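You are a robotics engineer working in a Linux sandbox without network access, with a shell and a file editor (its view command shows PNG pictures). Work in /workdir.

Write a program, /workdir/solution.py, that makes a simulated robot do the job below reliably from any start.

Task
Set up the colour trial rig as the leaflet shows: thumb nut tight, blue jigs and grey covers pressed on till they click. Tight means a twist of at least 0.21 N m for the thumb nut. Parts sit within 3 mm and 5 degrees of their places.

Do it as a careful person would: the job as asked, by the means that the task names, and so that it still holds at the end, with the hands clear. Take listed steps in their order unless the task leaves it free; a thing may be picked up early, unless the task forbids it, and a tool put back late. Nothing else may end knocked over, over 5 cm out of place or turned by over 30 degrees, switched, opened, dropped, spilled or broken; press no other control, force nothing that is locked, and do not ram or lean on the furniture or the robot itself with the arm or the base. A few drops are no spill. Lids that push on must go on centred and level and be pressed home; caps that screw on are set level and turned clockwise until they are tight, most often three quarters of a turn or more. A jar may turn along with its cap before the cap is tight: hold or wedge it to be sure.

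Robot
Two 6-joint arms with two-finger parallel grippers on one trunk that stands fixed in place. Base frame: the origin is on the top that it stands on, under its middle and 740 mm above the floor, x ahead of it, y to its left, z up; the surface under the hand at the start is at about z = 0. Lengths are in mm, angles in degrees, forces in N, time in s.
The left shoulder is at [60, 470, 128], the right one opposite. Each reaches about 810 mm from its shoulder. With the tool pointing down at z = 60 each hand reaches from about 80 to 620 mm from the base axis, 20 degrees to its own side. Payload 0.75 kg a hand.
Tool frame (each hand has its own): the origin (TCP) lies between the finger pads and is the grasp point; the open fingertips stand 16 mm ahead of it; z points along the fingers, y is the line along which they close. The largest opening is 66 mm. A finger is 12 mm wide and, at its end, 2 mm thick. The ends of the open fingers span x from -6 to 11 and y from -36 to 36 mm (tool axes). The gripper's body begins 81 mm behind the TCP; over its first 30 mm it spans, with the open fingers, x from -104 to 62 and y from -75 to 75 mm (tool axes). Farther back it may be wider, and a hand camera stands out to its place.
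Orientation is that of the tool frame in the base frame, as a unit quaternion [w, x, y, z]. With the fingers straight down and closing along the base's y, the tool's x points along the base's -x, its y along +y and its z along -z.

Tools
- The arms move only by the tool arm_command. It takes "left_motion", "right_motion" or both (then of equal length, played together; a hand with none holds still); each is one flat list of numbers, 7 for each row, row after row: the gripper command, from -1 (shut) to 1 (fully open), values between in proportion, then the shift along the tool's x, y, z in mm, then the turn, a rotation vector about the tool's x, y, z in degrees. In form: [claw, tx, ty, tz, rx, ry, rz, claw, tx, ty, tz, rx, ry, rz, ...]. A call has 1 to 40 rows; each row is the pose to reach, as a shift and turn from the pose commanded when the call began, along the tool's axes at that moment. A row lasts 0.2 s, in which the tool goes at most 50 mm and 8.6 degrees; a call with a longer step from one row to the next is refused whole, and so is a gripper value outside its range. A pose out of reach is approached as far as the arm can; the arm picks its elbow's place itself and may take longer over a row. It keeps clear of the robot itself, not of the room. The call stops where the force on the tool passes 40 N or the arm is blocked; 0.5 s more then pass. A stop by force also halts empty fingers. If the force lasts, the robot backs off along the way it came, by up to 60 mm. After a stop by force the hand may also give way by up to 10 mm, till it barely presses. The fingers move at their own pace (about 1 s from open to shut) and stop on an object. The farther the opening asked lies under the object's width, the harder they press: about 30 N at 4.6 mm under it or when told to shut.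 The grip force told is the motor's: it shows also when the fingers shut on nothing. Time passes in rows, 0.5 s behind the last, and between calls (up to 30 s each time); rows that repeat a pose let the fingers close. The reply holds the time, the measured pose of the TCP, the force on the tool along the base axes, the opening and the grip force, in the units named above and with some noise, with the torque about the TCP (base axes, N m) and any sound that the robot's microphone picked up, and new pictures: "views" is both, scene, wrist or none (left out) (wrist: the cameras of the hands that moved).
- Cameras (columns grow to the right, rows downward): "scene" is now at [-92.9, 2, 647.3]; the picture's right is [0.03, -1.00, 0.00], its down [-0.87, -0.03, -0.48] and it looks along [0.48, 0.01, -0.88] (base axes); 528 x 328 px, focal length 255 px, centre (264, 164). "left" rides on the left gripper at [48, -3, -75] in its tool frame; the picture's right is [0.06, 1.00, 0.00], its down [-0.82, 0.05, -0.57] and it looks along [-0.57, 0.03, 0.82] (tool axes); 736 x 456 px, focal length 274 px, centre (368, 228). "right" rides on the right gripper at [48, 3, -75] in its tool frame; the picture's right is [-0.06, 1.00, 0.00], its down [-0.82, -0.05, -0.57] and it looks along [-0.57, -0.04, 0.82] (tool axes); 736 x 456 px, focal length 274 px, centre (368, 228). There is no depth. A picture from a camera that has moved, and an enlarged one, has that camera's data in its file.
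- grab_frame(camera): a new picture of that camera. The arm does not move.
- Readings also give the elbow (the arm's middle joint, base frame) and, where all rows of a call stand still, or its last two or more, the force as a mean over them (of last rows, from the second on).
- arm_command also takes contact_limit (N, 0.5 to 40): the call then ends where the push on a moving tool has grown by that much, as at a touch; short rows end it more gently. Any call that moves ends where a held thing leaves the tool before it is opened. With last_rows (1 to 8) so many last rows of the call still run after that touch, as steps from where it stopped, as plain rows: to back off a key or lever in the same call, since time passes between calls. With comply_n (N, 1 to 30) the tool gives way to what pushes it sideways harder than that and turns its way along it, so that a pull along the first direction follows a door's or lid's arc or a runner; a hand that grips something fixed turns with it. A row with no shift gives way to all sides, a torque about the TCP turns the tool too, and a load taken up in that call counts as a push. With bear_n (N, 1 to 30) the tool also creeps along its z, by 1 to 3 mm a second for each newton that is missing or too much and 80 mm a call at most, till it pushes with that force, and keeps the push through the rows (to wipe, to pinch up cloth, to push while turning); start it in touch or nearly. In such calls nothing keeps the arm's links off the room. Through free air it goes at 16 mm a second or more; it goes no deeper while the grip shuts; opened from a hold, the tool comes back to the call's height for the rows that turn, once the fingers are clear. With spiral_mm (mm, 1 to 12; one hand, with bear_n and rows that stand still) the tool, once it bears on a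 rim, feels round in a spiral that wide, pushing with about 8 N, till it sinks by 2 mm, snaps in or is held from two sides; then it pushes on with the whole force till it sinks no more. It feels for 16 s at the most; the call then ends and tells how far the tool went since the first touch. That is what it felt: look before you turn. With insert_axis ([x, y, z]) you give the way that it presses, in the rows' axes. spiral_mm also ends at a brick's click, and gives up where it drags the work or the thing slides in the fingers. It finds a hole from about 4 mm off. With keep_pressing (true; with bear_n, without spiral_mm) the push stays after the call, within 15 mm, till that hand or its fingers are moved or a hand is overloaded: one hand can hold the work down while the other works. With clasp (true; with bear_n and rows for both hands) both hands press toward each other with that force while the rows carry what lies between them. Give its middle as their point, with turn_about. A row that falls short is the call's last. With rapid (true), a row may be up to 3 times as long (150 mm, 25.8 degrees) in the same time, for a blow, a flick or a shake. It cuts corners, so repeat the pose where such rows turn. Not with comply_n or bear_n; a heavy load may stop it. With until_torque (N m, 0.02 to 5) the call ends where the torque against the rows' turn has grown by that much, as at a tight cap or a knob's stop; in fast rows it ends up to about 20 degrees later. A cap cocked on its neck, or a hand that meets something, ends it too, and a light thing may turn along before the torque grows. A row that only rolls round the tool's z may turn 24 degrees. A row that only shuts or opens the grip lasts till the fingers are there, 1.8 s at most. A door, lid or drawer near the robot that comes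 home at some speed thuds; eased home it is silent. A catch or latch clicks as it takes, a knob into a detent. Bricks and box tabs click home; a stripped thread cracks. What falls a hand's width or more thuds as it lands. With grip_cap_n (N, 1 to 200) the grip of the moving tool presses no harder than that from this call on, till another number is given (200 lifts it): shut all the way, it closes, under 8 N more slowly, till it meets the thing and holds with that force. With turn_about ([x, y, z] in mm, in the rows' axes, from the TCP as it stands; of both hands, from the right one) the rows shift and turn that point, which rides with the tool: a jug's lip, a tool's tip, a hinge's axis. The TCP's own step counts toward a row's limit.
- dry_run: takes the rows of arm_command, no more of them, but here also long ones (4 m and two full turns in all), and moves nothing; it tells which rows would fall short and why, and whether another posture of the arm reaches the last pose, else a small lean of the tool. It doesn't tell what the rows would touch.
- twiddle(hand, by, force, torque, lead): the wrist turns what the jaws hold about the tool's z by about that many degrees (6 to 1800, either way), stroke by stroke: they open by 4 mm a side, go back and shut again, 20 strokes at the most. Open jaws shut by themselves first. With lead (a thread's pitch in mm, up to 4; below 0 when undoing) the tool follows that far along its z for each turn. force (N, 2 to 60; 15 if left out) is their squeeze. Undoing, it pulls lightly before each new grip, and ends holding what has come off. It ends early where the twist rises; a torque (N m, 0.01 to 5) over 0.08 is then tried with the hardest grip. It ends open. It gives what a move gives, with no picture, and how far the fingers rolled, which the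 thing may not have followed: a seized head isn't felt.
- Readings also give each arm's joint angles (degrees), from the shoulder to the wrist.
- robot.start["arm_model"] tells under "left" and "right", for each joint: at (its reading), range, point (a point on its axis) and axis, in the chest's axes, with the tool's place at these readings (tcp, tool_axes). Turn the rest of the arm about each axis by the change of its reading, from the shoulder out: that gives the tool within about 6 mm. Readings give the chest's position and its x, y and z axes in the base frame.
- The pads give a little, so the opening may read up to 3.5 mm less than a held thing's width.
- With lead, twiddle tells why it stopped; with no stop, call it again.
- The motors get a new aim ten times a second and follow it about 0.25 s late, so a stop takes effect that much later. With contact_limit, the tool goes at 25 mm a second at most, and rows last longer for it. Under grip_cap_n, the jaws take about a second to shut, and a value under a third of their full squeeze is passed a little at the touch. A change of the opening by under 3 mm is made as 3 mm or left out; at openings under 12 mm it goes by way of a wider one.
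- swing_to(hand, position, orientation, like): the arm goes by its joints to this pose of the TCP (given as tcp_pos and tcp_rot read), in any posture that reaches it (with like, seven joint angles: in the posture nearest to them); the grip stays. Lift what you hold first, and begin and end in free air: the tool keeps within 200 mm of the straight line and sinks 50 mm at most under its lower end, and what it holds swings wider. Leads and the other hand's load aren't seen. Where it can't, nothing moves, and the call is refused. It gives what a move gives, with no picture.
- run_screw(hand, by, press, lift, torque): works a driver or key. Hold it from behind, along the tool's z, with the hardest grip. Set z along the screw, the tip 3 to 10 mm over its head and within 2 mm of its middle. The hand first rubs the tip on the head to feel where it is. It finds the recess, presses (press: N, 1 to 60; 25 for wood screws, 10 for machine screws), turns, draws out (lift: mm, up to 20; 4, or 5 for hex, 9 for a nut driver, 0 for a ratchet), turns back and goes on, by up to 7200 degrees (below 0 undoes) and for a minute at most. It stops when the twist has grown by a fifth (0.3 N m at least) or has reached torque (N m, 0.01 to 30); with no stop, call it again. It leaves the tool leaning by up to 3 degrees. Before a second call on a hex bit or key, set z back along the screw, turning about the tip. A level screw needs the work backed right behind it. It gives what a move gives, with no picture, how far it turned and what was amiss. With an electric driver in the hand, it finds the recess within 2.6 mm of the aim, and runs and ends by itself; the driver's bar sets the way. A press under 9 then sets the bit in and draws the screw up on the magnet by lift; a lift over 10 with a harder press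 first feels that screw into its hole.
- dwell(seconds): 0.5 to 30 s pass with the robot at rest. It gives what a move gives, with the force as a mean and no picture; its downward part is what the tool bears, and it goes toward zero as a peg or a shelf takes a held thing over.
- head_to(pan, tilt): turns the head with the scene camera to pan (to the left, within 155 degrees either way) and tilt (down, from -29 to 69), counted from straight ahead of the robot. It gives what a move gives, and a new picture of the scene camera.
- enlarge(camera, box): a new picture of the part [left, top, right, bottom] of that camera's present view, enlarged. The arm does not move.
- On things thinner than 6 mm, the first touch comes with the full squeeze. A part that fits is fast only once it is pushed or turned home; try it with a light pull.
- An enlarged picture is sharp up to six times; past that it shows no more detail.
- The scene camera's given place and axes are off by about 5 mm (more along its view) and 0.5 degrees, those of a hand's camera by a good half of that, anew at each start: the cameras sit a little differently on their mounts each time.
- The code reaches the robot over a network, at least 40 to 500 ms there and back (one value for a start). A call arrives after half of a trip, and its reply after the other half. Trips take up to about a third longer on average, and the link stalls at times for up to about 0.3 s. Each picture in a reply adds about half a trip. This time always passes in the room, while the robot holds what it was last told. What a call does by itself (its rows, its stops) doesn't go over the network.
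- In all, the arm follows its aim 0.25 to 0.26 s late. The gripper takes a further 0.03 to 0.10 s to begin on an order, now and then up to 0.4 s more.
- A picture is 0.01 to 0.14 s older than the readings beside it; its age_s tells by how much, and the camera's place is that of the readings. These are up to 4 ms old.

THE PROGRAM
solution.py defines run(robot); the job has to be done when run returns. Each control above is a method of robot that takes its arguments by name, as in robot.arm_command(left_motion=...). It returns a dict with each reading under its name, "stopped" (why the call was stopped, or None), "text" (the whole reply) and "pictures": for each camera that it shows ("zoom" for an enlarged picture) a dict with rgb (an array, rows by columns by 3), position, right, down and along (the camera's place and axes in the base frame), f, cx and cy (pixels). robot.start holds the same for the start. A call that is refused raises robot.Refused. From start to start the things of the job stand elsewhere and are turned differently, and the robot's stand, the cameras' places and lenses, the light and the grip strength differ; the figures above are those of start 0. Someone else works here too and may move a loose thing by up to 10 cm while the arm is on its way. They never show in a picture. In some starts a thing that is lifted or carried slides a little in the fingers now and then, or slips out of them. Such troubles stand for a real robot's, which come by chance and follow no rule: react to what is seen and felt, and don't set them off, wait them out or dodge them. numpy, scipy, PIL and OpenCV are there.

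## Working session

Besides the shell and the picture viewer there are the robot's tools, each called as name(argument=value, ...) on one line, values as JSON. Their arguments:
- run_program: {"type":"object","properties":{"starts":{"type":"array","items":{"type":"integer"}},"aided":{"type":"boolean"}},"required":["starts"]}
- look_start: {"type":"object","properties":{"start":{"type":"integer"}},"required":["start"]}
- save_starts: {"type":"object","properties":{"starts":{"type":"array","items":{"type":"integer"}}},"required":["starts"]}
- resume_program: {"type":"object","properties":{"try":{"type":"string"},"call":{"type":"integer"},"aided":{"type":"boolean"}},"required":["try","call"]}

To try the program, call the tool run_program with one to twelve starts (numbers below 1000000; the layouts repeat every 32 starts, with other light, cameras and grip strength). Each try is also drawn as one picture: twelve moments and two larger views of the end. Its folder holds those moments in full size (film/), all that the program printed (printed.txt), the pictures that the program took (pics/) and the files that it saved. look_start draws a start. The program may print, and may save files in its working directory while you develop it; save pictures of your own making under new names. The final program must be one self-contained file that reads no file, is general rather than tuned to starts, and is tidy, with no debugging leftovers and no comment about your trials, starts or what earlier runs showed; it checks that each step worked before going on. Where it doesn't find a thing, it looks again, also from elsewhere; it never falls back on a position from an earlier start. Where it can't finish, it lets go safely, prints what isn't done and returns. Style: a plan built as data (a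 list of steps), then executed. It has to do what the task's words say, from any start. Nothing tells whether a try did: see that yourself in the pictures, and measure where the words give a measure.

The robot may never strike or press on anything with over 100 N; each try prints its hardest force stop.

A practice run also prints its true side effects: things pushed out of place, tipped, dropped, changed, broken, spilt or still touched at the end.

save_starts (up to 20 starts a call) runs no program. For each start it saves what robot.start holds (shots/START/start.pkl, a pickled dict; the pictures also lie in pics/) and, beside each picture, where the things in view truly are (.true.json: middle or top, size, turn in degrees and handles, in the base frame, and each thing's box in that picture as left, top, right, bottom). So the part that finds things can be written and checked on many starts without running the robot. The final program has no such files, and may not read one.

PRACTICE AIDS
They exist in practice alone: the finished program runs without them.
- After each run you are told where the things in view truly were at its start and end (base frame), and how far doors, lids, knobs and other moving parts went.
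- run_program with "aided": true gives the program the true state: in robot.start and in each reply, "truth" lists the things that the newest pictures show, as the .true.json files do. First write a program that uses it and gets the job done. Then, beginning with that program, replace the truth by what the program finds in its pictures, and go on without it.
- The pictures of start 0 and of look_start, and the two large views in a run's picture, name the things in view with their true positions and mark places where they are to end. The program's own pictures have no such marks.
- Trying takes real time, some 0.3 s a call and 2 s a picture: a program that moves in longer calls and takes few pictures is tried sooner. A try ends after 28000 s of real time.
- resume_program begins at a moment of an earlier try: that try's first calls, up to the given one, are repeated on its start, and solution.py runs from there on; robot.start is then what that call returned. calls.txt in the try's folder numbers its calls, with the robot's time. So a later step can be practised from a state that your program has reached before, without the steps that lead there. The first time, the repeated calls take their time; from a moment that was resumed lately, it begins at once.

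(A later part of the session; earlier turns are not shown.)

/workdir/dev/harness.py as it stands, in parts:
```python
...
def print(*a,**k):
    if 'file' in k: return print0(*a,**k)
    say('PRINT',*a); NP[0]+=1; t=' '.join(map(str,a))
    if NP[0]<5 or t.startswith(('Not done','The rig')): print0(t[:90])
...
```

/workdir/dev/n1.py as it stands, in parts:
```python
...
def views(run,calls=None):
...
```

```bash
cd /workdir; cat src/k_assembly.py; cat dev/harness.py dev/n1.py dev/tr.sh dev/build.py
```

```text
# --------------------------------------------------------------------------
# Checking the parts on the rig
# --------------------------------------------------------------------------

LEANS = (0, 10, -10, 20, -20, 30, -30)
HOLDS = {JIG: [g for along in (15, -15) for g in from_above(88, 4, 20, (0, 180), LEANS, along)],
         COVER: from_above(19, 5, 25.2, (0, 180), LEANS)}  # for turning and pressing a part on its seat
SURE, UNSURE = (1, 1, 0.6, 0.3, 0.3, 4), (1.5, 1.5, 4, 1.5, 1.5, 4)


class Seat:
    """A place on the rig. On its way down the part may land on a rim at the heights catches, and stops at rest.
    A part that sits on another has that one's seat as its host."""

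    def __init__(self, name, kind, T, catches, rest=0.0, host=None):
        self.name, self.kind, self.T, self.catches, self.rest, self.host = name, kind, T, catches, rest, host
        self.thing, self.clicks_before, self.done = None, 0, set()

    def redo(self, action):
        self.done = {step for step in self.done if step.action is not action}

    def turn(self, angle):
        """Notes that the part has turned on its spindle."""
        for seat in filter(None, (self, self.host)):
            seat.thing.T = seat.thing.T @ rz(angle)

    def vacate(self):
        """Counts the part as loose again, and its steps as undone."""
        self.thing.seat, self.thing, self.done = None, None, set()


def sight(cell, seat, view, expected, sigma):
    """Fits a part on the rig; it may have been turned, or have stuck on its way down. None if it does not show clearly."""
    def clarity(found):
        return found.support * min(found.count / 45, 1)

    found = cell.refit(seat.thing, view, sigma, expected)
    if found.support < 0.7:
        changes = [shift(z=catch - seat.rest) for catch in seat.catches]
        changes += [rz(yaw) for yaw in range(-80, 81, 10) if yaw and seat.kind in HOLDS]
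        best = max((cell.refit(seat.thing, view, sigma, expected @ change) for change in changes), key=clarity)
        found = best if clarity(best) > max(found.support + 0.15, 0.65) else found
    return found.T if clarity(found) > 0.55 else None


def locate(cell, seat, view):
    """The pose of a part on the rig, as the hand that took the view has to go by."""
    expected = cell.drift(view) @ seat.thing.T
    seen = sight(cell, seat, view, expected, SURE)
    seen = expected if seen is None else seen
    turn, top = heading((inv(expected) @ seen)[:3, 0]), seat.kind.shape.points[:, 2].max() * UP
    seat.turn(turn)
    if abs(turn) > 8:
        seat.redo(turn_round)
        raise Trouble("the %s has been turned" % seat.name)
    return shift(*apply(seen, top)[:2], (apply(expected, top) - top)[2]) @ rz(heading(seen[:3, 0]))


def inspect(cell, seat, slanted=False):
    """Makes sure that a part is on its seat, from where the hand is or else from other sides. Returns its height over it."""
    thing, goal, T = seat.thing, cell.rig.T @ seat.T, None
    here = [cell.at_work] if cell.at_work and not slanted else []
    for arm in itertools.chain(here, cell.visit(thing, 3)):
        view = cell.view(arm)
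        drift = cell.drift(view)
        seen = sight(cell, seat, view, drift @ thing.T, UNSURE)
        if seen is None:
            continue
        T, ray = inv(drift) @ seen, unit(apply(seen, thing.shape.centre) - view.eye)
        off = apply(T, thing.shape.centre) - apply(goal, thing.shape.centre)
        off -= ray * (off[:2] @ ray[:2]) / (ray[:2] @ ray[:2] + 0.05)  # distance is what a picture tells least well
        if np.hypot(*off[:2]) < 3.5 and -5 < off[2] < seat.rest + 5 and angle_between(T[:3, 2], UP) < 6:
            seat.turn(heading((inv(thing.T) @ T)[:3, 0]))
            return off[2]
    seat.vacate()
    if T is None:
        cell.forget(thing)
    else:
        thing.T = T
    raise Trouble("the %s is not in its place" % seat.name)


# --------------------------------------------------------------------------
# Putting the rig together
# --------------------------------------------------------------------------

SEARCH = [(0, 0), (0, 0)] + [tuple(ring(radius, 0, n=6)[k, :2]) for radius in (1.3, 2.5) for k in (0, 3, 1, 4, 2, 5)]
PITCH, STROKE, TWIST = 1.25, 165, 0.33


def align(cell, put, seat):
    """Hovers over the seat, measuring both the grip and the rig. Returns the pose that the load is to reach."""
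    arm, load = put.arm, put.arm.load
    on_host = seat.host and inv(seat.host.thing.T) @ put.place
    for _ in range(2):
        view = cell.view(arm)
        cell.check_grip(arm, view)
        place = locate(cell, seat.host, view) @ on_host if seat.host else cell.drift(view) @ put.place
        arm.glide(shift(z=seat.catches[0] + 7) @ place @ inv(load.grip), 10)
    return place


def thread_on(arm, seat, place):
    """Lowers the load past each catch, trying a little to the sides where it lands on a rim."""
    def above(height, aside=(0, 0)):
        return shift(*aside, height) @ place @ inv(arm.load.grip)

    for catch in seat.catches:
        for aside in SEARCH:
            if catch == seat.catches[0]:
                arm.settle(above(catch + 3, aside), 0.5, 2)
            else:
                arm.glide(above(catch + 3, aside), 5, free=False)
            arm.glide(above(catch - 8, aside), 3, free=False)
            if (arm.pose @ arm.load.grip)[2, 3] - place[2, 3] < catch - 3.5:
                break
        else:
            raise Trouble("the %s does not go on" % seat.name)
    arm.glide(above(seat.rest - 1), 5, free=False)


def put_on(cell, seat):
    """Fetches a part and slides it down onto its seat."""
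    kind, goal = seat.kind, cell.rig.T @ seat.T
    if seat.host:
        goal = seat.host.thing.T @ inv(seat.host.T) @ seat.T
    goals = [(goal @ rz(yaw), abs(yaw) / 180) for yaw in range(-180, 180, 15)] if kind is JIG else alike(kind, goal)
    put = fetch(cell, kind, goals, seat.catches[0])
    arm, thing = put.arm, put.arm.load.thing
    cell.travel(arm, put.loaded)
    seat.clicks_before = cell.clicks
    try:
        thread_on(arm, seat, align(cell, put, seat))
    except Trouble:
        if arm.holds():
            if seat.host:
                seat.host.redo(turn_round)
            raise
    let_go(put)
    thing.T, thing.seat, seat.thing = shift(z=seat.rest) @ (goal if seat.host else put.place), seat, thing
    thing.failures.clear()
    inspect(cell, seat)


def upright(arm, point, roll):
    """The posture with the tool straight down at a point, and the wrist rolled clockwise by so much."""
    return np.r_[arm.posture(shift(*point) @ rz(heading(point - arm.shoulder)) @ DOWN)[:5], roll * arm.side]


def over_nut(cell, seat):
    """Brings the open fingers round the nut, with the wrist wound back. Returns the arm and its TCP's place."""
    point = seat.thing.T[:3, 3] + (FINGERTIP + 1.5) * UP
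    arm = min(cell.arms, key=lambda a: np.linalg.norm(point - a.shoulder))
    cell.travel(arm, upright(arm, point + 60 * UP, -STROKE), 42)
    point[:2] = locate(cell, seat, cell.view(arm))[:2, 3]
    close_in(arm, arm.tool(upright(arm, point, -STROKE)), 60)
    return arm, point


def off_nut(arm):
    arm.set_opening(42)
    arm.glide(shift(z=60) @ arm.pose, 12)


def set_height(cell, seat, height):
    seat.thing.T[2, 3] = (cell.rig.T @ seat.T)[2, 3] + np.clip(height, 0, seat.rest)


def run_down(cell, seat):
    """Turns the nut with a light grip, stroke by stroke, till it meets the shield."""
    arm, point = over_nut(cell, seat)
    lowest = (cell.rig.T @ seat.T)[2, 3] + FINGERTIP + 1.5
    for _ in range(10):
        arm.set_opening(0, most=12)
        point[2] = max(point[2] - PITCH * STROKE / 180, lowest)
        try:
            arm.sweep([upright(arm, point, STROKE)], free=False, until_torque=0.12)
        except Stopped:
            break
        arm.set_opening(42)
        arm.sweep([upright(arm, point, -STROKE)])
    set_height(cell, seat, point[2] - lowest)
    off_nut(arm)
    height = inspect(cell, seat, slanted=True)
    set_height(cell, seat, height)
    if height > 2.5:
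        raise Trouble("the thumb nut is not down")


def tighten(cell, seat):
    """Twists the nut with a firm grip, a little at a time, till the wrist feels that it is tight."""
    arm, point = over_nut(cell, seat)
    arm.set_opening(0)
    for roll in np.arange(2 - STROKE, 0, 2):
        arm.follow([upright(arm, point, roll)], free=False)
        if -arm.moment @ arm.pose[:3, 2] >= TWIST:
            set_height(cell, seat, 0)
            off_nut(arm)
            return
    seat.redo(run_down)
    raise Trouble("the thumb nut is not tight")


def stances_at(cell, thing):
    """The stances in which a hand can take hold of a part on its seat."""
    obstacles = cell.obstacles(thing)
    found = [stance(arm, thing, grasp, thing.T, obstacles, None) for arm in cell.arms for grasp in HOLDS[thing.kind]]
    for hold in filter(None, found):
        hold.cost += hold.grasp.cost + 2 * thing.failures[hold.arm, hold.grasp]
        yield hold


def strokes(cell, thing, turns):
    """Ways to turn a seated part by one of some angles, or as far as an arm can: (cost, angle, first and last stance)."""
    obstacles = cell.obstacles(thing)
    for first, turn in itertools.product(stances_at(cell, thing), turns):
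        arm, grasp = first.arm, first.grasp
        angles, last = [], arm.solve(thing.T @ grasp.T)
        for angle in np.linspace(0, turn, int(abs(turn) / 6) + 2)[1:]:
            q = arm.solve(thing.T @ rz(angle) @ grasp.T, 6)
            if q is None or np.abs(q - last).max() > 25 or obstacles.clearance(arm, q, first.opening, reach=3) < 3:
                break
            angles, last = [angle] + angles, q
        for angle in angles:
            end = stance(arm, thing, grasp, thing.T @ rz(angle), obstacles, None)
            if end:
                yield abs(turn - angle) / 6 + max(first.cost, end.cost + grasp.cost), angle, first, end
                break


def take_hold(cell, seat, hold, force):
    """Grips a part on its seat. Returns the part's pose as that hand sees it."""
    arm = hold.arm
    seat.thing.failures[arm, hold.grasp] += 1
    cell.travel(arm, hold.empty, hold.opening)
    seen = locate(cell, seat, cell.view(arm))
    close_in(arm, seen @ hold.grasp.T, np.linalg.norm(hold.way(hold.empty)))
    arm.set_opening(0, most=force)
    if abs(arm.width - hold.grasp.width) > 4:
        raise Trouble("the %s was missed" % seat.name)
    return seen


def turn_round(cell, seat):
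    """Looks at a jig or a cover, and turns it on its spindle till it points as in the leaflet."""
    thing, goal = seat.thing, cell.rig.T @ seat.T
    for _ in range(8):
        inspect(cell, seat)
        off = heading((inv(thing.T) @ goal)[:3, 0])
        if abs(off) < 2:
            return
        turns = [off] + [off - 360 * np.sign(off)] * int(abs(off) > 120)
        best = min(strokes(cell, thing, turns), key=lambda option: option[0], default=None)
        if best is None:
            break
        _, _, first, end = best
        arm, grasp = first.arm, first.grasp
        seen = take_hold(cell, seat, first, 15)
        turn = best[1] + heading((inv(thing.T) @ first.place)[:3, 0])
        arm.follow([arm.posture(seen @ rz(turn * share) @ grasp.T) for share in eased(abs(turn) / 6)], free=False)
        seat.turn(turn)
        let_go(end)
        thing.failures[arm, grasp] -= 1
    raise Trouble("the %s is turned wrongly" % seat.name)


def press_home(cell, seat):
    """Holds a part firmly and presses it down, harder and harder till it clicks; else it is to be put on anew."""
    for _ in range(2):
        if cell.clicks > seat.clicks_before:
            break
        hold = min(stances_at(cell, seat.thing), key=lambda option: option.cost, default=None)
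        if hold is None:
            raise Trouble("no way to press the %s" % seat.name)
        arm = hold.arm
        take_hold(cell, seat, hold, 200)
        q, start = arm.q, arm.pose[:3, 3]
        with contextlib.suppress(Stopped):
            for force in range(4, 46, 3):
                arm.follow([q], free=False, push=(0, 0, -force), rest=2)
                if cell.clicks > seat.clicks_before or np.linalg.norm(arm.pose[:3, 3] - start) > 9:
                    break
        arm.follow([arm.q], free=False)
        let_go(hold)
    if cell.clicks == seat.clicks_before:
        seat.vacate()
        raise Trouble("the %s has not clicked" % seat.name)
    set_height(cell, seat, 0)
import pickle,os,time,base64,zlib,sys,re,traceback
np.set_printoptions(precision=2,suppress=True,linewidth=190)
LOG=[]; OUT=open('trace.txt','w'); NCALL=[0]; T00=time.process_time()
def say(*a): print('[%d]'%NCALL[0],*a,file=OUT,flush=True)
class Proxy:
    def __init__(s,r): s.r=r; s.start=r.start; s.Refused=r.Refused; s.truth={}
    def __getattr__(s,n):
        f=getattr(s.r,n)
        def g(**k):
            NCALL[0]+=1; o=f(**k)
            extra={x:o[x] for x in o if not(x.startswith(('left','right','chest','head')) or x in('text','pictures','clock','stopped','truth','taken','stops so far'))}
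            if n!='enlarge' and (o.get('stopped') or extra) or 'out of reach' in o['text']: say('   !!',n,o.get('stopped'),extra,'OOR' if 'out of reach' in o['text'] else '')
            if n in('twiddle',) or re.search('click|thud|sound|crack',o['text']): say('   TEXT',' | '.join(l for l in o['text'].split('\n') if not l.startswith(('left_','right_','chest','head ','truth')))[:600])
            if n=='grab_frame' and NCALL[0]<19: say('KEYS',list(o))
            if o.get('truth'): TRUTH[:]=o['truth']
            return o
        return g
TRUTH=[]
def short(T):
    return '(%.1f %.1f %.1f | tilt %.1f yaw %.1f)'%(*T[:3,3],angle_between(T[:3,2],UP),heading(T[:3,0]))
def overlay(tag,view,items):
    im=view.rgb.copy()
    for shape,T,col in items:
        P=outline(shape,T,view,3.0)[0]
        for u,v in view.project(apply(T,P)): im[int(v),int(u)]=col
    cv2.putText(im,'%d %s'%(NCALL[0],tag),(3,14),0,0.5,(255,255,0),1,cv2.LINE_AA)
    cv2.imwrite('v_%04d_%s.jpg'%(NCALL[0],tag.replace(' ','_')),im[...,::-1],[cv2.IMWRITE_JPEG_QUALITY,88])
def wrapm(cls,name):
    def deco(h):
        f=getattr(cls,name); setattr(cls,name,lambda s,*a,**k:h(f,s,*a,**k))
    return deco
def wrapf(name):
    def deco(h):
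        if name in globals(): f=globals()[name]; globals()[name]=lambda *a,**k:h(f,*a,**k)
    return deco
@wrapm(Arm,'follow')
def _(f,s,path,*a,**k):
    try: f(s,path,*a,**k)
    finally:
        G=s.tool(path[-1]); P=s.pose; e=to_twist(inv(G)@P)
        say('  %s n=%d to'%(s.name[0],len(path)),G[:3,3].round(1),'err',(P[:3,3]-G[:3,3]).round(1),'%.1fdeg'%np.linalg.norm(e[3:]),'F',s.force.round(0),'Mz %.2f'%s.moment[2],'w %.1f'%s.width,k.get('push',''))
MOT=[]
@wrapm(Arm,'send')
def _(f,s,aims,*a,**k):
    c=s.command; j=s.joints; r=False
    try: f(s,aims,*a,**k); r=True
    finally: MOT.append(dict(call=NCALL[0],arm=s.name,step=inv(c)@aims[-1],j0=j,j=s.joints,ok=r,stand=s.stand,force=s.force,n=len(aims),load=s.load and s.load.thing.kind.name,clock=s.reply['clock']))
@wrapm(Arm,'learn')
def _(f,s,goal,lead,travel):
    MOT[-1].update(goal=goal-s.offsets,lead=lead,travel=travel); f(s,goal,lead,travel)
@wrapm(Arm,'set_opening')
def _(f,s,o,*a,**k):
    P=s.pose; r=f(s,o,*a,**k); say('  open %.1f -> %.1f  %.0fN moved'%(o,s.width,s.squeeze),(s.pose[:3,3]-P[:3,3]).round(1)); return r
def listing(s): return [(t.kind.name,t.T,t.seat and t.seat.name,t.merit,t.seen_close) for t in s.things]
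@wrapm(Cell,'view')
def _(f,s,arm):
    v=f(s,arm); LOG.append(dict(call=NCALL[0],arm=arm.name,jpg=cv2.imencode('.png',v.rgb)[1],T=v.T,f=v.f,c=v.c,tool=arm.pose,width=arm.width,load=arm.load and (arm.load.thing.kind.name,arm.load.grip),things=listing(s),truth=list(TRUTH),upset=[k.name for k in s.upset])); return v
@wrapm(Cell,'take_stock')
def _(f,s,view,centre=None,radius=np.inf):
    before={t:t.middle for t in s.things}; t0=time.process_time(); r=f(s,view,centre,radius)
    L=[t for t in s.loose() if centre is None or t not in before or np.linalg.norm(t.middle-centre)<radius]
    say(' stock %.1fs'%(time.process_time()-t0),'; '.join('%s %.2f %s t%.0f %s'%(t.kind.name.split()[-1],t.merit,t.middle.round().astype(int),angle_between(t.T[:3,2],UP),'d%.1f'%np.linalg.norm(t.middle-before[t]) if t in before else 'NEW') for t in L),*['GONE '+t.kind.name for t in before if t not in s.things])
    overlay('stock',view,[(t.shape,t.T,(0,255,0) if t.merit else (255,0,0)) for t in L])
    if centre is None: LOG.append(dict(call=NCALL[0],arm='scene',jpg=cv2.imencode('.jpg',view.rgb,[cv2.IMWRITE_JPEG_QUALITY,97])[1],T=view.T,f=view.f,c=view.c,things=listing(s),upset=[k.name for k in s.upset]))
    return r
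FITS=[]
@wrapm(Cell,'refit')
def _(f,s,thing,view,*a,**k):
    F=f(s,thing,view,*a,**k); FITS.append(F); return F
@wrapf('sight')
def _(f,cell,seat,view,expected,sigma):
    FITS.clear(); T=f(cell,seat,view,expected,sigma); F=next((x for x in FITS if x.T is T),FITS[0]); c=seat.thing.shape.centre
    say(' sight',seat.name,'%.2f n=%d'%(F.support,F.count),'NONE' if T is None else 'WIDE' if F is not FITS[0] else '',short(F.T),'moved',(apply(F.T,c)-apply(expected,c)).round(1)); overlay('sight',view,[(seat.thing.shape,F.T,(0,255,0) if T is not None else (255,0,0))]); return T
@wrapm(Cell,'check_grip')
def _(f,s,arm,view,*a,**k):
    g=arm.load.grip
    try: F=f(s,arm,view,*a,**k)
    except Trouble: overlay('gripfail',view,[(arm.load.shape,arm.pose@g,(255,0,0))]); raise
    say(' grip %.2f n=%d'%(F.support,F.count),'change',to_twist(arm.load.grip@inv(g)).round(1)); sc,view.screens=view.screens,[]; overlay('grip',view,[(arm.load.shape,F.T,(0,255,0))]); view.screens=sc; return F
@wrapm(Cell,'drift')
def _(f,s,view,*a,**k):
    D=f(s,view,*a,**k); say(' drift',to_twist(inv(s.rig.T)@D@s.rig.T).round(2)); return D
@wrapf('next_move')
def _(f,*a,**k):
    t0=time.process_time(); m=f(*a,**k); say('MOVE %.1fs'%(time.process_time()-t0),m.thing.kind.name,m.thing.middle.round(),m.pick.arm.name,'final' if m.final else 'to %s'%short(m.put.place),'cost %.1f grasp %d'%(m.cost,m.thing.kind.grasps.index(m.pick.grasp)),'open',m.pick.opening,m.put.opening,m.pick.empty.round(0),m.put.loaded.round(0)); return m
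@wrapf('carry_out')
def _(f,cell,m):
    if not m.final: say('CARRY',m.thing.kind.name,m.pick.arm.name,'grasp',m.thing.kind.grasps.index(m.pick.grasp),short(m.pick.place),'to',short(m.put.place))
    return f(cell,m)
@wrapf('inspect')
def _(f,cell,seat,*a,**k):
    r=f(cell,seat,*a,**k); say('INSPECT',seat.name,'h %.1f yaw %.1f'%(r,heading(seat.thing.T[:3,0])),[(t['centre'],t['yaw'],t['tilt']) for t in truly(seat.kind.name,seat.thing.middle) if np.linalg.norm(t['centre']-seat.thing.middle)<25]); return r
KINDS={k.name:k for k in list(globals().values()) if isinstance(k,Kind)}
def snapshot(cell,tag,extra=None):
    st=dict(call=NCALL[0],arms=[{k:v for k,v in a.__dict__.items() if k not in('robot','reply','load')} for a in cell.arms],things=listing(cell),clutter=cell.clutter.astype('f2'),at=cell.at_work and cell.at_work.name,upset=[k.name for k in cell.upset],scene_error=cell.scene_error,extra=extra)
    pickle.dump(st,open('state_%04d_%s.pkl'%(NCALL[0],tag.replace(' ','_')),'wb')); say('== state',tag,'cpu %.0f'%(time.process_time()-T00))
def restore(robot,st,seats):
    cell=Cell.__new__(Cell); cell.robot=robot; cell.arms=[]; cell.sightings=[]; cell.scene=None
    for d in st['arms']: a=Arm.__new__(Arm); a.__dict__.update(d); a.robot=robot; a.load=None; cell.arms.append(a)
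    cell.things=[]
    for n,T,seat,merit,close in st['things']:
        t=Thing(KINDS[n],T,merit); t.seen_close=close; cell.things.append(t)
        if seat: t.seat=next(x for x in seats if x.name==seat); t.seat.thing=t
    cell.rig=next(t for t in cell.things if t.kind is BASE); cell.clutter=st['clutter'].astype(float); cell.at_work=next((a for a in cell.arms if a.name==st['at']),None); NCALL[0]=st['call']
    cell.upset={KINDS[n] for n in st['upset']}; cell.scene_error=st['scene_error']
    return cell
def finish(): pickle.dump(MOT,open('mot.pkl','wb')); pickle.dump(LOG,open('log.pkl','wb')); OUT.flush()
STATE=None
def truly(name,near=None):
    L=[t for t in TRUTH if name in t['name']]
    if near is not None: L=sorted(L,key=lambda t:np.linalg.norm(np.array(t['centre'])[:len(near)]-near))[:1]
    return [{k:v for k,v in t.items() if k not in('name','box')} for t in L]

def wrap_step(name):
    f=globals()[name]
    def g(cell,seat):
        say('STEP',name,seat.name,'cpu %.0f'%(time.process_time()-T00))
        try: f(cell,seat)
        except Exception as e: say('TROUBLE',e,'@',[(x.name,x.lineno) for x in traceback.extract_tb(e.__traceback__) if x.name not in('_','<lambda>','g')][-4:]); raise
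        if 0: say('  TRUE',[(t['centre'],t['yaw'],t['tilt'],t['foot_top_z']) for t in truly(seat.kind.name,seat.thing.middle) if np.linalg.norm(t['centre']-seat.thing.middle)<25])
    globals()[name]=g
for n in 'find_rig calibrate make_room put_on run_down tighten turn_round press_home check_rig stand_clear'.split():
    if n in globals(): wrap_step(n)
run0=run; print0=print; NP=[0]
def print(*a,**k):
    if 'file' in k: return print0(*a,**k)
    say('PRINT',*a); NP[0]+=1; t=' '.join(map(str,a))
    if NP[0]<5 or t.startswith(('Not done','The rig')): print0(t[:90])
def run(robot):
    try: run0(Proxy(robot))
    except Exception: say('CRASH',traceback.format_exc()); print0(traceback.format_exc()[-300:])
    finish()
import sys; sys.path.insert(0,'/workdir/dev')
from dv import *; globals().update(load())
def views(run,calls=None):
    out=[]
    for d in pickle.load(open('/workdir/runs/%s/log.pkl'%run,'rb')):
        if calls is not None and d['call'] not in calls: continue
        v=View(dict(rgb=cv2.imdecode(d['jpg'],1),f=d['f'],cx=d['c'][0],cy=d['c'][1]),d['T']); v.d=d
        if 'tool' in d:
            class A: pose=d['tool']; mount=inv(d['tool'])@d['T']; width=d['width']; calibrated=True
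            v.blocked=hand_view(A,dict(rgb=v.rgb,f=v.f,cx=v.c[0],cy=v.c[1])).blocked
        out.append(v)
    return out
KINDS={k.name:k for k in PARTS+FIXTURES}
def things_of(d,seats=None):
    out=[]
    for n,T,seat,m,c in d['things']:
        t=Thing(KINDS[n],T,m); t.seen_close=c; out.append(t)
        if seat: t.seat=next((x for x in seats or [] if x.name==seat),seat)
    return out
def mapim(flat):
    im=np.zeros(GRID.shape[:2]+(3,),'u1'); im[flat.open]=(60,60,60)
    for tag,c in dict(table=(0,90,0),steel=(255,255,255),black=(0,0,200),cover=(200,150,200),jig=(255,120,0),yellow=(255,255,0)).items(): im[flat.maps[tag]]=c
    return im
np.set_printoptions(precision=2,suppress=True,linewidth=170)
if __name__=='__main__':
    np.set_printoptions(precision=2,suppress=True)
    V=views('023_start0')[1:4]; g=inv(NUT.grasps[0].T); ims=[]
    for r in (14.8,14.4,14.2,14.0):
        sh=Shape([turned([(r,0),(r,15.2)],'brass')],[circle(4.4,15.2),circle(r-.1,15.2)])
        for v in V:
            F=fit(sh,v.d['tool']@g,[v],(2,.6,2,1,3,1),(12,8,6,4,3,3),frame=v.d['tool']); print(r,'%.2f'%F.support,to_twist(inv(v.d['tool'])@F.T@inv(g)))
        ims.append(draw(v,sh,F.T,k=4)[130*4:250*4,310*4:440*4])
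    sheet([ims[0],ims[2]],2)
#!/bin/bash
# tr.sh RUN [from-pattern] : short trace
sed -n "/${2:-STEP}/,\$p" /workdir/runs/$1/trace.txt | grep -E "${3:-STEP|MOVE|INSPECT|TROUBLE|!!|TRUE|TEXT}" | cut -c1-${4:-170}
import sys,glob,os
# build.py LETTERS [extra.py ...] -> solution.py
letters=sys.argv[1]
parts=[open(f).read() for f in sorted(glob.glob('/workdir/src/*.py')) if letters=='all' or os.path.basename(f)[0] in letters]
parts+=[open(f).read() for f in sys.argv[2:]]
s=''.join(p.rstrip('\n')+'\n\n\n' for p in parts).rstrip('\n')+'\n'
compile(s,'solution.py','exec'); open('/workdir/solution.py','w').write(s); print(len(s.split('\n')),'lines')
```

```bash
cd /workdir; cat dev/dv.py; sed -n '/^\[61[0-9]\]/,/^\[66[0-9]\]/p' runs/030_start8/trace.txt | grep -v '^\[[0-9]*\]   [lr] n=' | cut -c1-260 | head -40; ls runs/030_start8 | grep -E 'v_06[2-6]'
```

```text
import pickle,sys,glob,os,time
G={}
def load(names=None):
    for f in sorted(glob.glob('/workdir/src/*.py')):
        if names is None or os.path.basename(f)[0] in names: exec(compile(open(f).read(),f,'exec'),G)
    return G
def draw(view,shape,T,im=None,col=(0,255,0),k=1,others=()):
    cv2=G['cv2']; np=G['np']
    if im is None: im=cv2.resize(view.rgb,None,fx=k,fy=k,interpolation=cv2.INTER_CUBIC)
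    P,n,a,b=G['outline'](shape,T,view,3.0/k,others)
    for u,v in view.project(G['apply'](T,P))*k: im[int(v),int(u)]=col
    return im
def sheet(ims,cols,out='/tmp/m1.png',scale=1.0):
    cv2=G['cv2']; np=G['np']
    h=max(i.shape[0] for i in ims); w=max(i.shape[1] for i in ims)
    M=np.zeros((h*((len(ims)+cols-1)//cols),w*cols,3),'u1')
    for k,i in enumerate(ims): M[(k//cols)*h:(k//cols)*h+i.shape[0],(k%cols)*w:(k%cols)*w+i.shape[1]]=i
    if scale!=1: M=cv2.resize(M,None,fx=scale,fy=scale,interpolation=cv2.INTER_AREA)
    cv2.imwrite(out,M[...,::-1])
def text(im,s,at=(3,14),col=(255,255,0)):
    G['cv2'].putText(im,s,at,0,0.45,col,1,G['cv2'].LINE_AA); return im
def plot(series,w=520,h=300,title=''):
    """series: list of (x,y,colour,join)"""
    cv2=G['cv2']; np=G['np']; im=np.full((h,w,3),255,'u1')
    X=np.concatenate([s[0] for s in series]); Y=np.concatenate([s[1] for s in series]); x0,x1,y0,y1=X.min(),X.max(),Y.min(),Y.max()
    f=lambda x,y:(int(30+(x-x0)/(x1-x0+1e-9)*(w-40)),int(h-15-(y-y0)/(y1-y0+1e-9)*(h-35)))
    if y0<0<y1: cv2.line(im,f(x0,0),f(x1,0),(200,200,200))
    for x,y,c,j in series:
        P=[f(a,b) for a,b in zip(x,y)]
        for p in P: cv2.circle(im,p,2,c,-1)
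        if j:
            for p,q in zip(P,P[1:]): cv2.line(im,p,q,c,1,cv2.LINE_AA)
    text(im,f'{title} x {x0:.2f}..{x1:.2f} y {y0:.2f}..{y1:.2f}',col=(0,0,0)); return im
[613]   open 0.0 -> 18.7  34N moved [ 0.1 -0.2  0.1]
[619]    !! arm_command None {'heard': 'snap'} 
[621]   open 34.0 -> 33.7  0N moved [ 0.6 -0.4 -0. ]
[622] STEP turn_round near right jig cpu 101
[623]  drift [ 0.19 -0.61  0.55 -0.02 -0.29  0.07]
[623]  sight near right jig 0.91 n=141  (290.0 -123.2 79.2 | tilt 0.6 yaw -89.4) moved [-0.1  0.9 -1. ]
[623] INSPECT near right jig h 0.9 yaw -89.4 []
[623] STEP put_on far left cover cpu 101
[623] MOVE 2.8s primed cover [ 171. -310.   13.] right to (130.0 -105.5 4.7 | tilt 22.0 yaw 0.0) cost 8.6 grasp 8 open 40.58320137979413 40.58320137979413 [ 12. -36. 157.  35.  61. -12.] [ 82.  37.  78.  -5. 103.  82.]
[623] CARRY primed cover right grasp 8 (169.6 -293.9 12.6 | tilt 90.1 yaw 6.4) to (130.0 -105.5 4.7 | tilt 22.0 yaw 0.0)
[625]  stock 1.0s cover 0.89 [ 172 -311   13] t90 d1.2; cover 0.84 [ 266 -353   13] t90 d2.2; cover 0.73 [ 104 -235   13] t90 d1.7
[629]   open 0.0 -> 34.0  33N moved [-0.2  0.  -0.1]
[630]  grip 0.85 n=187 change [ 0.2 -0.5  0.2  0.5  0.2  0.1]
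[633]  grip 0.85 n=182 change [ 0.   0.1  0.3 -0.1 -0.6 -0.1]
[636]   open 40.6 -> 40.8  0N moved [-0.  -0.2 -0.3]
[638]  stock 0.6s  GONE primed cover
[638]  stock 1.2s cover 0.00 [ 104 -235   13] t90 d0.0
[638] MOVE 2.2s primed cover [ 373. -401.   12.] right to (132.9 -106.3 4.7 | tilt 22.0 yaw -30.0) cost 9.9 grasp 9 open 40.58320137979413 40.58320137979413 [ 30. -18. 145. -35.  35. -23.] [ 74.  37.  79.   9. 101. -77.]
[638] CARRY primed cover right grasp 9 (387.9 -403.9 12.5 | tilt 90.0 yaw -101.6) to (132.9 -106.3 4.7 | tilt 22.0 yaw -30.0)
[640]  stock 0.7s cover 0.93 [ 372 -400   13] t90 d0.6
[644]   open 0.0 -> 34.0  33N moved [0.5 0.2 0.3]
[645]  grip 0.83 n=169 change [ 0.2  1.5 -1.8 -0.7  0.5  0.1]
[648]  grip 0.83 n=150 change [ 1.6  0.  -0.7 -0.2 -8.4 -0.6]
[650]    !! arm_command stopped in row 4 (right hand): the force on the tool passed its limit at 42 N (the readings are from after the stop); the commanded pose is now the measured one {'stopped in row 4 (right hand)': 'the force on the tool passed its limit a
[650] TROUBLE the right arm stopped: stopped in row 4 (right hand): the force on the tool passed its limit at 42 N (the readings are from after the stop); the commanded pose is now the measured one @ [('set_down', 1782), ('glide', 756), ('follow', 741), ('send
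[650] PRINT Could not put on the far left cover: the right arm stopped: stopped in row 4 (right hand): the force on the tool passed its limit at 42 N (the readings are from after the stop); the commanded pose is now the measured one.
[654]  grip 0.84 n=148 change [ 0.3 -0.  -0.4  0.1 -0.9  0.1]
[657]   open 40.6 -> 40.8  0N moved [-1.3  0.6 -1.5]
[659]  stock 0.6s cover 0.92 [ 371 -399   13] t90 d0.7
v_0623_sight.jpg
v_0625_stock.jpg
v_0630_grip.jpg
v_0633_grip.jpg
v_0638_stock.jpg
v_0640_stock.jpg
v_0645_grip.jpg
v_0648_grip.jpg
v_0654_grip.jpg
v_0659_stock.jpg
```

```bash
cd /workdir; sed -n '/^\[8[0-9][0-9]\]/,/^\[90[0-9]\]/p' runs/030_start8/trace.txt | grep -E 'STEP|TROUBLE|TEXT|!!|INSPECT|MOVE|sight|grip' | cut -c1-230 | head -70
```

```text
[804] MOVE 0.0s primed cover [ 254. -271.   16.] right final cost 1.1 grasp 0 open 39.2 39.2 [ 47. -10. 123.  -0.  68. -43.] [ 48.  24.  57.   0.  99. -42.]
[811]  grip 0.83 n=161 change [ 0.6  0.6 -0.3  0.  -0.1 -0.3]
[814]  grip 0.78 n=164 change [-0.1  0.2  0.1 -0.  -0.1 -0.6]
[814]  sight far right jig 0.79 n=19 NONE (374.3 -122.4 79.9 | tilt 0.1 yaw -88.4) moved [-0.2  1.8  0.1]
[816]  grip 0.83 n=164 change [ 0.   0.1 -0.1  0.2 -0.3 -0.1]
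[816]  sight far right jig 1.00 n=17 NONE (374.6 -122.2 80.0 | tilt 0.1 yaw -88.7) moved [0.  1.9 0.1]
[824]  sight far right cover 0.99 n=170  (374.5 -124.3 150.0 | tilt 2.0 yaw -90.0) moved [-0.3 -0.2 -2.1]
[824] INSPECT far right cover h -1.6 yaw -89.8 [([381.0, -124.0, 169.0], 90.0, 0)]
[824] STEP press_home far right cover cpu 139
[826]  sight far right cover 0.96 n=172  (374.3 -125.4 151.6 | tilt 0.3 yaw -90.1) moved [-0.3 -0.7 -0.6]
[851]  sight far right cover 0.55 n=171 NONE (373.5 -126.5 151.9 | tilt 0.1 yaw -89.9) moved [-1.4 -2.5 -0.2]
[864]    !! arm_command stopped in row 3 (right hand): the force on the tool passed its limit at 40 N (the readings are from after the stop); the commanded pose is now the measured one {'stopped in row 3 (right hand)': 'the force 
[867] TROUBLE the far right cover has not clicked @ [('press_home', 2139)]
[883] STEP put_on far right cover cpu 143
[883] MOVE 0.1s primed cover [ 375. -124.  168.] right final cost 0.2 grasp 0 open 39.2 39.2 [ 48.  25.  53.   0. 103. -42.] [ 48.  24.  57.   0.  99. -42.]
[890]  grip 0.84 n=158 change [-0.7  0.9 -2.2 -0.4  2.  -0.6]
[893]  grip 0.80 n=160 change [ 0.3  0.  -0.9 -0.2  0.4 -0.3]
[893]  sight far right jig 0.56 n=25 NONE (374.2 -123.3 80.0 | tilt 0.2 yaw -90.8) moved [-0.1  0.8 -0. ]
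[895]  grip 0.78 n=156 change [ 0.   0.  -0.2 -0.  -0.1 -0.1]
[895]  sight far right jig 0.78 n=27 NONE (374.1 -123.0 80.3 | tilt 0.1 yaw -90.7) moved [0.  1.5 0.1]
```

```bash
cd /workdir; python3 dev/mont.py 2>&1 | head -3; cat dev/mont.py; sed -n '/^\[81[4-9]\]/,/^\[86[7-9]\]/p' runs/030_start8/trace.txt | cut -c1-150 | head -75
```

```text
usage: mont.py [-h] [-o O] [-c C] [-r] [-s S] files [files ...]
mont.py: error: the following arguments are required: files
import sys
from PIL import Image, ImageDraw
def mont(files,out,cols=2,rot=False,scale=1.0):
    ims=[Image.open(f).convert('RGB') for f in files]
    if rot: ims=[i.rotate(180) for i in ims]
    if scale!=1: ims=[i.resize((int(i.width*scale),int(i.height*scale)),Image.LANCZOS) for i in ims]
    w=max(i.width for i in ims); h=max(i.height for i in ims)
    rows=(len(ims)+cols-1)//cols
    M=Image.new('RGB',(w*cols,h*rows))
    d=ImageDraw.Draw(M)
    for k,i in enumerate(ims):
        M.paste(i,((k%cols)*w,(k//cols)*h)); d.text(((k%cols)*w+3,(k//cols)*h+3),files[k].split('/')[-1],fill=(255,255,0))
    M.save(out)
if __name__=='__main__':
    import argparse
    a=argparse.ArgumentParser(); a.add_argument('files',nargs='+'); a.add_argument('-o',default='/tmp/m.png'); a.add_argument('-c',type=int,default=2); a.add_argument('-r',action='store_true'); a.add_argument('-s',type=float,default=1.0)
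    a=a.parse_args(); mont(a.files,a.o,a.c,a.r,a.s)
[814]  grip 0.78 n=164 change [-0.1  0.2  0.1 -0.  -0.1 -0.6]
[814]  drift [-0.06  0.25  0.31  0.26 -0.07 -0.14]
[814]  sight far right jig 0.79 n=19 NONE (374.3 -122.4 79.9 | tilt 0.1 yaw -88.4) moved [-0.2  1.8  0.1]
[815]   r n=4 to [ 375.4 -121.7  216.3] err [0.1 0.6 0.1] 0.2deg F [ 9. 10.  4.] Mz -0.02 w 23.5 
[816]  grip 0.83 n=164 change [ 0.   0.1 -0.1  0.2 -0.3 -0.1]
[816]  drift [ 0.09  0.37  0.39  0.3  -0.12 -0.08]
[816]  sight far right jig 1.00 n=17 NONE (374.6 -122.2 80.0 | tilt 0.1 yaw -88.7) moved [0.  1.9 0.1]
[817]   r n=1 to [ 375.6 -121.7  216.3] err [ 0.8  0.5 -1.1] 0.2deg F [-6. -7. -4.] Mz 0.05 w 23.5 
[818]   r n=1 to [ 375.6 -121.7  212.3] err [0.7 0.4 0.8] 0.2deg F [ 8. 10.  4.] Mz 0.01 w 23.5 
[819]   r n=1 to [ 375.6 -121.7  212.3] err [0.2 0.  0.8] 0.4deg F [ 9. 10.  3.] Mz -0.05 w 23.5 
[820]   r n=6 to [ 375.6 -121.7  201.3] err [-0.  -0.4 -0.2] 0.1deg F [8. 8. 3.] Mz -0.03 w 23.5 
[821]   r n=7 to [ 375.6 -121.7  180.3] err [-0.3 -1.3  1.5] 0.2deg F [3. 3. 4.] Mz -0.02 w 23.5 
[822]   open 39.2 -> 39.4  0N moved [-0.   0.2 -1.3]
[823]   r n=7 to [ 375.4 -122.7  240.5] err [-0.9 -0.6  0.3] 0.2deg F [-7. -9. -6.] Mz 0.05 w 39.4 
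[824]  drift [ 0.26  0.13  0.23  0.27 -0.09 -0.17]
[824]  sight far right cover 0.99 n=170  (374.5 -124.3 150.0 | tilt 2.0 yaw -90.0) moved [-0.3 -0.2 -2.1]
[824] INSPECT far right cover h -1.6 yaw -89.8 [([381.0, -124.0, 169.0], 90.0, 0)]
[824] STEP press_home far right cover cpu 139
[825]   r n=1 to [ 375.1 -121.6  242.3] err [0.7 0.2 0.8] 0.1deg F [-8. -8. -5.] Mz -0.03 w 39.4 
[826]  drift [-0.08  0.05  0.34  0.27 -0.03 -0.21]
[826]  sight far right cover 0.96 n=172  (374.3 -125.4 151.6 | tilt 0.3 yaw -90.1) moved [-0.3 -0.7 -0.6]
[827]   r n=3 to [ 374.4 -123.4  230.5] err [ 0.1 -0.7 -0.2] 0.2deg F [ 9. 11.  5.] Mz -0.01 w 39.4 
[828]   r n=5 to [ 374.4 -123.4  196.5] err [ 0.3 -0.2 -0.2] 0.1deg F [8. 9. 4.] Mz -0.01 w 39.4 
[829]   r n=5 to [ 374.4 -123.4  182.5] err [ 0.1 -0.3  1.1] 0.1deg F [7. 8. 2.] Mz -0.02 w 39.4 
[830]   r n=1 to [ 374.4 -123.4  182.5] err [-0.1 -0.2 -1.5] 0.2deg F [3. 4. 2.] Mz -0.01 w 39.4 
[831]   r n=1 to [ 374.4 -123.4  182.5] err [-0.4 -0.5 -0.4] 0.2deg F [-2. -3. -3.] Mz 0.06 w 39.4 
[832]   open 0.0 -> 23.5  33N moved [0.3 0.1 0.5]
[833]   r n=1 to [ 374.3 -123.7  182.6] err [-0.  -0.2 -3.4] 0.4deg F [-2. -1.  4.] Mz -0.02 w 23.5 (0, 0, -4)
[834]   r n=1 to [ 374.3 -123.7  182.6] err [ 0.  -0.2 -3.5] 0.4deg F [-0. -0.  9.] Mz -0.03 w 23.5 (0, 0, -7)
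[835]   r n=1 to [ 374.3 -123.7  182.6] err [ 0.1 -0.3 -3.6] 0.3deg F [ 4.  5. 16.] Mz -0.01 w 23.5 (0, 0, -10)
[836]   r n=1 to [ 374.3 -123.7  182.6] err [ 0.1 -0.3 -3.7] 0.3deg F [ 2.  2. 17.] Mz -0.01 w 23.5 (0, 0, -13)
[837]   r n=1 to [ 374.3 -123.7  182.6] err [-0.  -0.4 -3.7] 0.4deg F [-2. -2. 16.] Mz -0.01 w 23.5 (0, 0, -16)
[838]   r n=1 to [ 374.3 -123.7  182.6] err [ 0.1 -0.5 -3.7] 0.4deg F [ 0.  1. 22.] Mz -0.03 w 23.5 (0, 0, -19)
[839]   r n=1 to [ 374.3 -123.7  182.6] err [-0.  -0.5 -3.8] 0.4deg F [ 3.  3. 26.] Mz 0.00 w 23.5 (0, 0, -22)
[840]   r n=1 to [ 374.3 -123.7  182.6] err [-0.  -0.5 -3.8] 0.4deg F [ 3.  3. 30.] Mz 0.01 w 23.5 (0, 0, -25)
[841]   r n=1 to [ 374.3 -123.7  182.6] err [ 0.3 -0.5 -3.9] 0.4deg F [ 2.  2. 32.] Mz -0.03 w 23.5 (0, 0, -28)
[842]   r n=1 to [ 374.3 -123.7  182.6] err [ 0.2 -0.5 -4.1] 0.4deg F [-0. -1. 32.] Mz -0.02 w 23.5 (0, 0, -31)
[843]   r n=1 to [ 374.3 -123.7  182.6] err [-0.1 -0.4 -4.6] 0.5deg F [ 1.  1. 34.] Mz 0.02 w 23.5 (0, 0, -34)
[844]   r n=1 to [ 374.3 -123.7  182.6] err [ 0.1 -0.6 -5.4] 0.5deg F [ 2.  2. 36.] Mz -0.01 w 23.5 (0, 0, -37)
[845]   r n=1 to [ 374.3 -123.7  182.6] err [-0.  -0.8 -6.2] 0.6deg F [ 1.  1. 37.] Mz -0.03 w 23.5 (0, 0, -40)
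[846]   r n=1 to [ 374.3 -123.7  182.6] err [ -0.4  -1.8 -10.6] 1.4deg F [-0. -1. 35.] Mz 0.00 w 23.5 (0, 0, -43)
[847]   r n=1 to [ 374.  -125.5  172. ] err [-0.7  0.2  0.6] 0.2deg F [ 4.  3. -0.] Mz 0.02 w 23.5 
[848]   open 39.2 -> 39.4  0N moved [-0.3 -0.1  0.1]
[849]   r n=7 to [ 373.1 -125.3  232.7] err [ 0.6  0.9 -1.4] 0.1deg F [-7. -9. -5.] Mz 0.04 w 39.4 
[850]   r n=4 to [ 375.1 -109.1  241.3] err [ 0.1  0.1 -0.1] 0.4deg F [ -8. -11.  -7.] Mz 0.02 w 39.4 
[851]  drift [ 0.16  0.23  0.11  0.07 -0.02 -0.25]
[851]  sight far right cover 0.55 n=171 NONE (373.5 -126.5 151.9 | tilt 0.1 yaw -89.9) moved [-1.4 -2.5 -0.2]
[852]   r n=3 to [ 374.9 -111.5  229.6] err [0.4 0.7 1.2] 0.6deg F [10. 13.  6.] Mz -0.01 w 39.4 
[853]   r n=5 to [ 374.9 -117.4  196.1] err [-1.2 -0.6  1.4] 0.3deg F [ 8. 11.  3.] Mz -0.02 w 39.4 
[854]   r n=6 to [ 374.9 -119.8  182.3] err [0.8 0.9 0.8] 0.5deg F [ 7. 10.  3.] Mz -0.05 w 39.4 
[855]   open 0.0 -> 23.5  33N moved [-0.1 -0.1 -0.8]
[856]   r n=1 to [ 375.6 -118.9  182.4] err [-0.4  0.4 -0.5] 0.3deg F [ 2.  2. 13.] Mz -0.03 w 23.5 (0, 0, -4)
[857]   r n=1 to [ 375.6 -118.9  182.4] err [-0.3  0.4 -0.7] 0.3deg F [ 1.  1. 18.] Mz -0.01 w 23.5 (0, 0, -7)
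[858]   r n=1 to [ 375.6 -118.9  182.4] err [-0.2  0.7 -0.7] 0.5deg F [ 2.  1. 21.] Mz -0.01 w 23.5 (0, 0, -10)
[859]   r n=1 to [ 375.6 -118.9  182.4] err [-0.2  0.5 -0.8] 1.0deg F [ 2.  2. 23.] Mz 0.00 w 23.5 (0, 0, -13)
[860]   r n=1 to [ 375.6 -118.9  182.4] err [-0.3  0.6 -0.8] 1.1deg F [-0. -2. 25.] Mz 0.00 w 23.5 (0, 0, -16)
[861]   r n=1 to [ 375.6 -118.9  182.4] err [-0.3  0.4 -1.1] 1.5deg F [-2. -5. 26.] Mz 0.01 w 23.5 (0, 0, -19)
[862]   r n=1 to [ 375.6 -118.9  182.4] err [-0.4  0.2 -1.3] 1.6deg F [-1. -5. 28.] Mz 0.01 w 23.5 (0, 0, -22)
[863]   r n=1 to [ 375.6 -118.9  182.4] err [-0.4  0.6 -3.3] 1.9deg F [ 3. -0. 33.] Mz 0.00 w 23.5 (0, 0, -25)
[864]    !! arm_command stopped in row 3 (right hand): the force on the tool passed its limit at 40 N (the readings are from after the stop); the comm
[864]   r n=1 to [ 375.6 -118.9  182.4] err [-0.6  0.8 -5.3] 2.1deg F [ 3.  1. 38.] Mz -0.03 w 23.5 (0, 0, -28)
[865]   r n=1 to [ 375.  -118.2  177.1] err [-0.  0.  0.] 0.0deg F [0. 0. 1.] Mz -0.03 w 23.5 
[866]   open 39.2 -> 39.4  0N moved [-0.4  0.   0.1]
[867]   r n=7 to [ 374.8 -107.7  236.3] err [ 0.1  0.2 -3.8] 0.4deg F [ -8. -12.  -7.] Mz 0.04 w 39.4 
```

View /workdir/runs/030_start8/v_0638_stock.jpg

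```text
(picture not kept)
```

```bash
cd /workdir; cat > /tmp/a.py <<'E'
import sys; sys.path.insert(0,'/workdir/dev')
from n1 import *
for v in views('030_start8'):
    d=v.d
    if 805<d['call']<915 and 'truth' in d:
        L=[t for t in d['truth'] if ('cover' in t['name'] or 'jig' in t['name']) and abs(t['centre'][0]-381)<12 and abs(t['centre'][1]+124)<12]
        print(d['call'],[(t['name'][-9:],t['centre'],t.get('foot_top_z'),t['tilt']) for t in L])
E
python3 /tmp/a.py; grep -E "snap" runs/030_start8/trace.txt | cut -c1-80 | tr '\n' ' '; sed -n '/^\[89[5-9]\]/,/^\[91[0-9]\]/p' runs/030_start8/trace.txt | cut -c1-150 | head -30
```

```text
806 [('trial jig', [381.0, -123.0, 130.0], [80.0, 180.0], 0)]
811 [('trial jig', [381.0, -123.0, 130.0], [80.0, 180.0], 0)]
814 [('trial jig', [381.0, -123.0, 130.0], [80.0, 180.0], 0), ('med cover', [381.0, -123.0, 213.0], [198.0, 229.0], 0)]
816 [('trial jig', [381.0, -123.0, 130.0], [80.0, 180.0], 0), ('med cover', [382.0, -123.0, 203.0], [188.0, 219.0], 0)]
824 [('trial jig', [381.0, -122.0, 130.0], [80.0, 180.0], 0), ('med cover', [381.0, -124.0, 169.0], [153.0, 184.0], 0)]
826 [('trial jig', [381.0, -122.0, 130.0], [80.0, 180.0], 0), ('med cover', [381.0, -124.0, 169.0], [153.0, 184.0], 0)]
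851 [('trial jig', [381.0, -122.0, 130.0], [80.0, 180.0], 0), ('med cover', [380.0, -126.0, 166.0], [151.0, 182.0], 0)]
885 [('trial jig', [381.0, -122.0, 130.0], [80.0, 180.0], 0), ('med cover', [381.0, -125.0, 166.0], [151.0, 182.0], 0)]
890 [('trial jig', [381.0, -122.0, 130.0], [80.0, 180.0], 0), ('med cover', [381.0, -125.0, 166.0], [150.0, 182.0], 2)]
893 [('trial jig', [381.0, -122.0, 130.0], [80.0, 180.0], 0), ('med cover', [381.0, -123.0, 215.0], [197.0, 233.0], 3)]
895 [('trial jig', [381.0, -122.0, 130.0], [80.0, 180.0], 0), ('med cover', [382.0, -123.0, 203.0], [187.0, 220.0], 2)]
904 [('trial jig', [381.0, -122.0, 130.0], [80.0, 180.0], 0), ('med cover', [381.0, -122.0, 168.0], [152.0, 183.0], 0)]
905 [('trial jig', [381.0, -122.0, 130.0], [80.0, 180.0], 0), ('med cover', [381.0, -122.0, 168.0], [152.0, 183.0], 0)]
907 [('trial jig', [381.0, -122.0, 130.0], [80.0, 180.0], 0), ('med cover', [381.0, -122.0, 168.0], [152.0, 183.0], 0)]
914 [('trial jig', [381.0, -122.0, 130.0], [80.0, 180.0], 0), ('med cover', [381.0, -122.0, 168.0], [152.0, 183.0], 0)]
[447]    !! arm_command None {'heard': 'snap'}  [497]    !! arm_command None {'heard': 'snap'}  [548]    !! arm_command None {'heard': 'snap'}  [619]    !! arm_command None {'heard': 'snap'}  [705]    !! arm_command None {'heard': 'snap'}  [757]    !! arm_command None {'heard': 'snap'}  [901]    !! arm_command None {'heard': 'snap'}  [950]    !! arm_command None {'heard': 'snap'}  [895]  grip 0.78 n=156 change [ 0.   0.  -0.2 -0.  -0.1 -0.1]
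[895]  drift [-0.39 -0.01  0.63  0.21 -0.08 -0.22]
[895]  sight far right jig 0.78 n=27 NONE (374.1 -123.0 80.3 | tilt 0.1 yaw -90.7) moved [0.  1.5 0.1]
[896]   r n=1 to [ 375.2 -122.8  213.6] err [0.  0.9 0.2] 0.2deg F [ 8. 10.  3.] Mz 0.03 w 23.5 
[897]   r n=3 to [ 375.2 -122.8  209.6] err [-0.9 -0.4  0. ] 0.2deg F [8. 9. 3.] Mz 0.01 w 23.5 
[898]   r n=1 to [ 375.2 -122.8  209.6] err [ 0.1 -0.8  0.6] 0.1deg F [-6. -7. -4.] Mz 0.02 w 23.5 
[899]   r n=1 to [ 375.2 -122.8  209.6] err [-0.3  0.3  0.2] 0.1deg F [-5. -6. -2.] Mz 0.01 w 23.5 
[900]   r n=6 to [ 375.2 -122.8  198.6] err [-0.5  0.3 -1.4] 0.2deg F [8. 9. 2.] Mz 0.00 w 23.5 
[901]    !! arm_command None {'heard': 'snap'} 
[901]   r n=6 to [ 375.2 -122.8  177.6] err [-0.7  1.3  0.3] 0.4deg F [1. 3. 9.] Mz -0.02 w 23.5 
[902]   open 39.2 -> 39.4  0N moved [ 1.2 -1.1 -1.8]
[903]   r n=7 to [ 375.9 -122.4  236.2] err [ 0.2  0.5 -3.1] 0.2deg F [-7. -8. -4.] Mz 0.01 w 39.4 
[904]  drift [ 0.12 -0.26  0.41  0.19 -0.11 -0.25]
[904]  sight far right cover 0.90 n=178  (373.9 -122.6 148.1 | tilt 0.7 yaw -90.9) moved [-0.6  2.1 -4.3]
[904] INSPECT far right cover h 0.6 yaw -90.6 [([381.0, -122.0, 168.0], 89.0, 0)]
[904] STEP press_home far right cover cpu 148
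[904] STEP turn_round far right cover cpu 148
[905]  drift [ 0.04 -0.33  0.33  0.19 -0.09 -0.26]
[905]  sight far right cover 0.88 n=177  (373.8 -122.7 148.0 | tilt 0.5 yaw -90.9) moved [-0.7  2.1 -3.3]
[905] INSPECT far right cover h 0.6 yaw -90.6 [([381.0, -122.0, 168.0], 89.0, 0)]
[905] STEP put_on near right cover cpu 148
[905] MOVE 1.1s primed cover [ 371. -399.   13.] right to (315.9 -291.4 4.7 | tilt 22.0 yaw -90.0) cost 11.2 grasp 9 open 40.58320137979413 40.5832013
[905] CARRY primed cover right grasp 9 (386.4 -401.0 12.7 | tilt 90.0 yaw -97.6) to (315.9 -291.4 4.7 | tilt 22.0 yaw -90.0)
[906]   r n=16 to [ 334.5 -391.8   78.8] err [-0.8 -1.   0.5] 0.2deg F [ 0. -0.  2.] Mz -0.08 w 39.4 
[907]  stock 0.7s cover 0.94 [ 371 -399   13] t90 d0.4
[908]   r n=3 to [ 340.6 -392.3   68.5] err [ 0.1  0.1 -0. ] 0.3deg F [-4. -2.  2.] Mz -0.11 w 39.4 
[909]   r n=5 to [ 357.5 -394.5   39. ] err [-1.3 -0.7  0.6] 0.4deg F [-4. -1.  1.] Mz -0.04 w 39.4 
[910]   r n=1 to [ 358.5 -394.7   37.3] err [-0.4  0.5  0.3] 0.2deg F [-5. -2.  1.] Mz -0.08 w 39.4 
```

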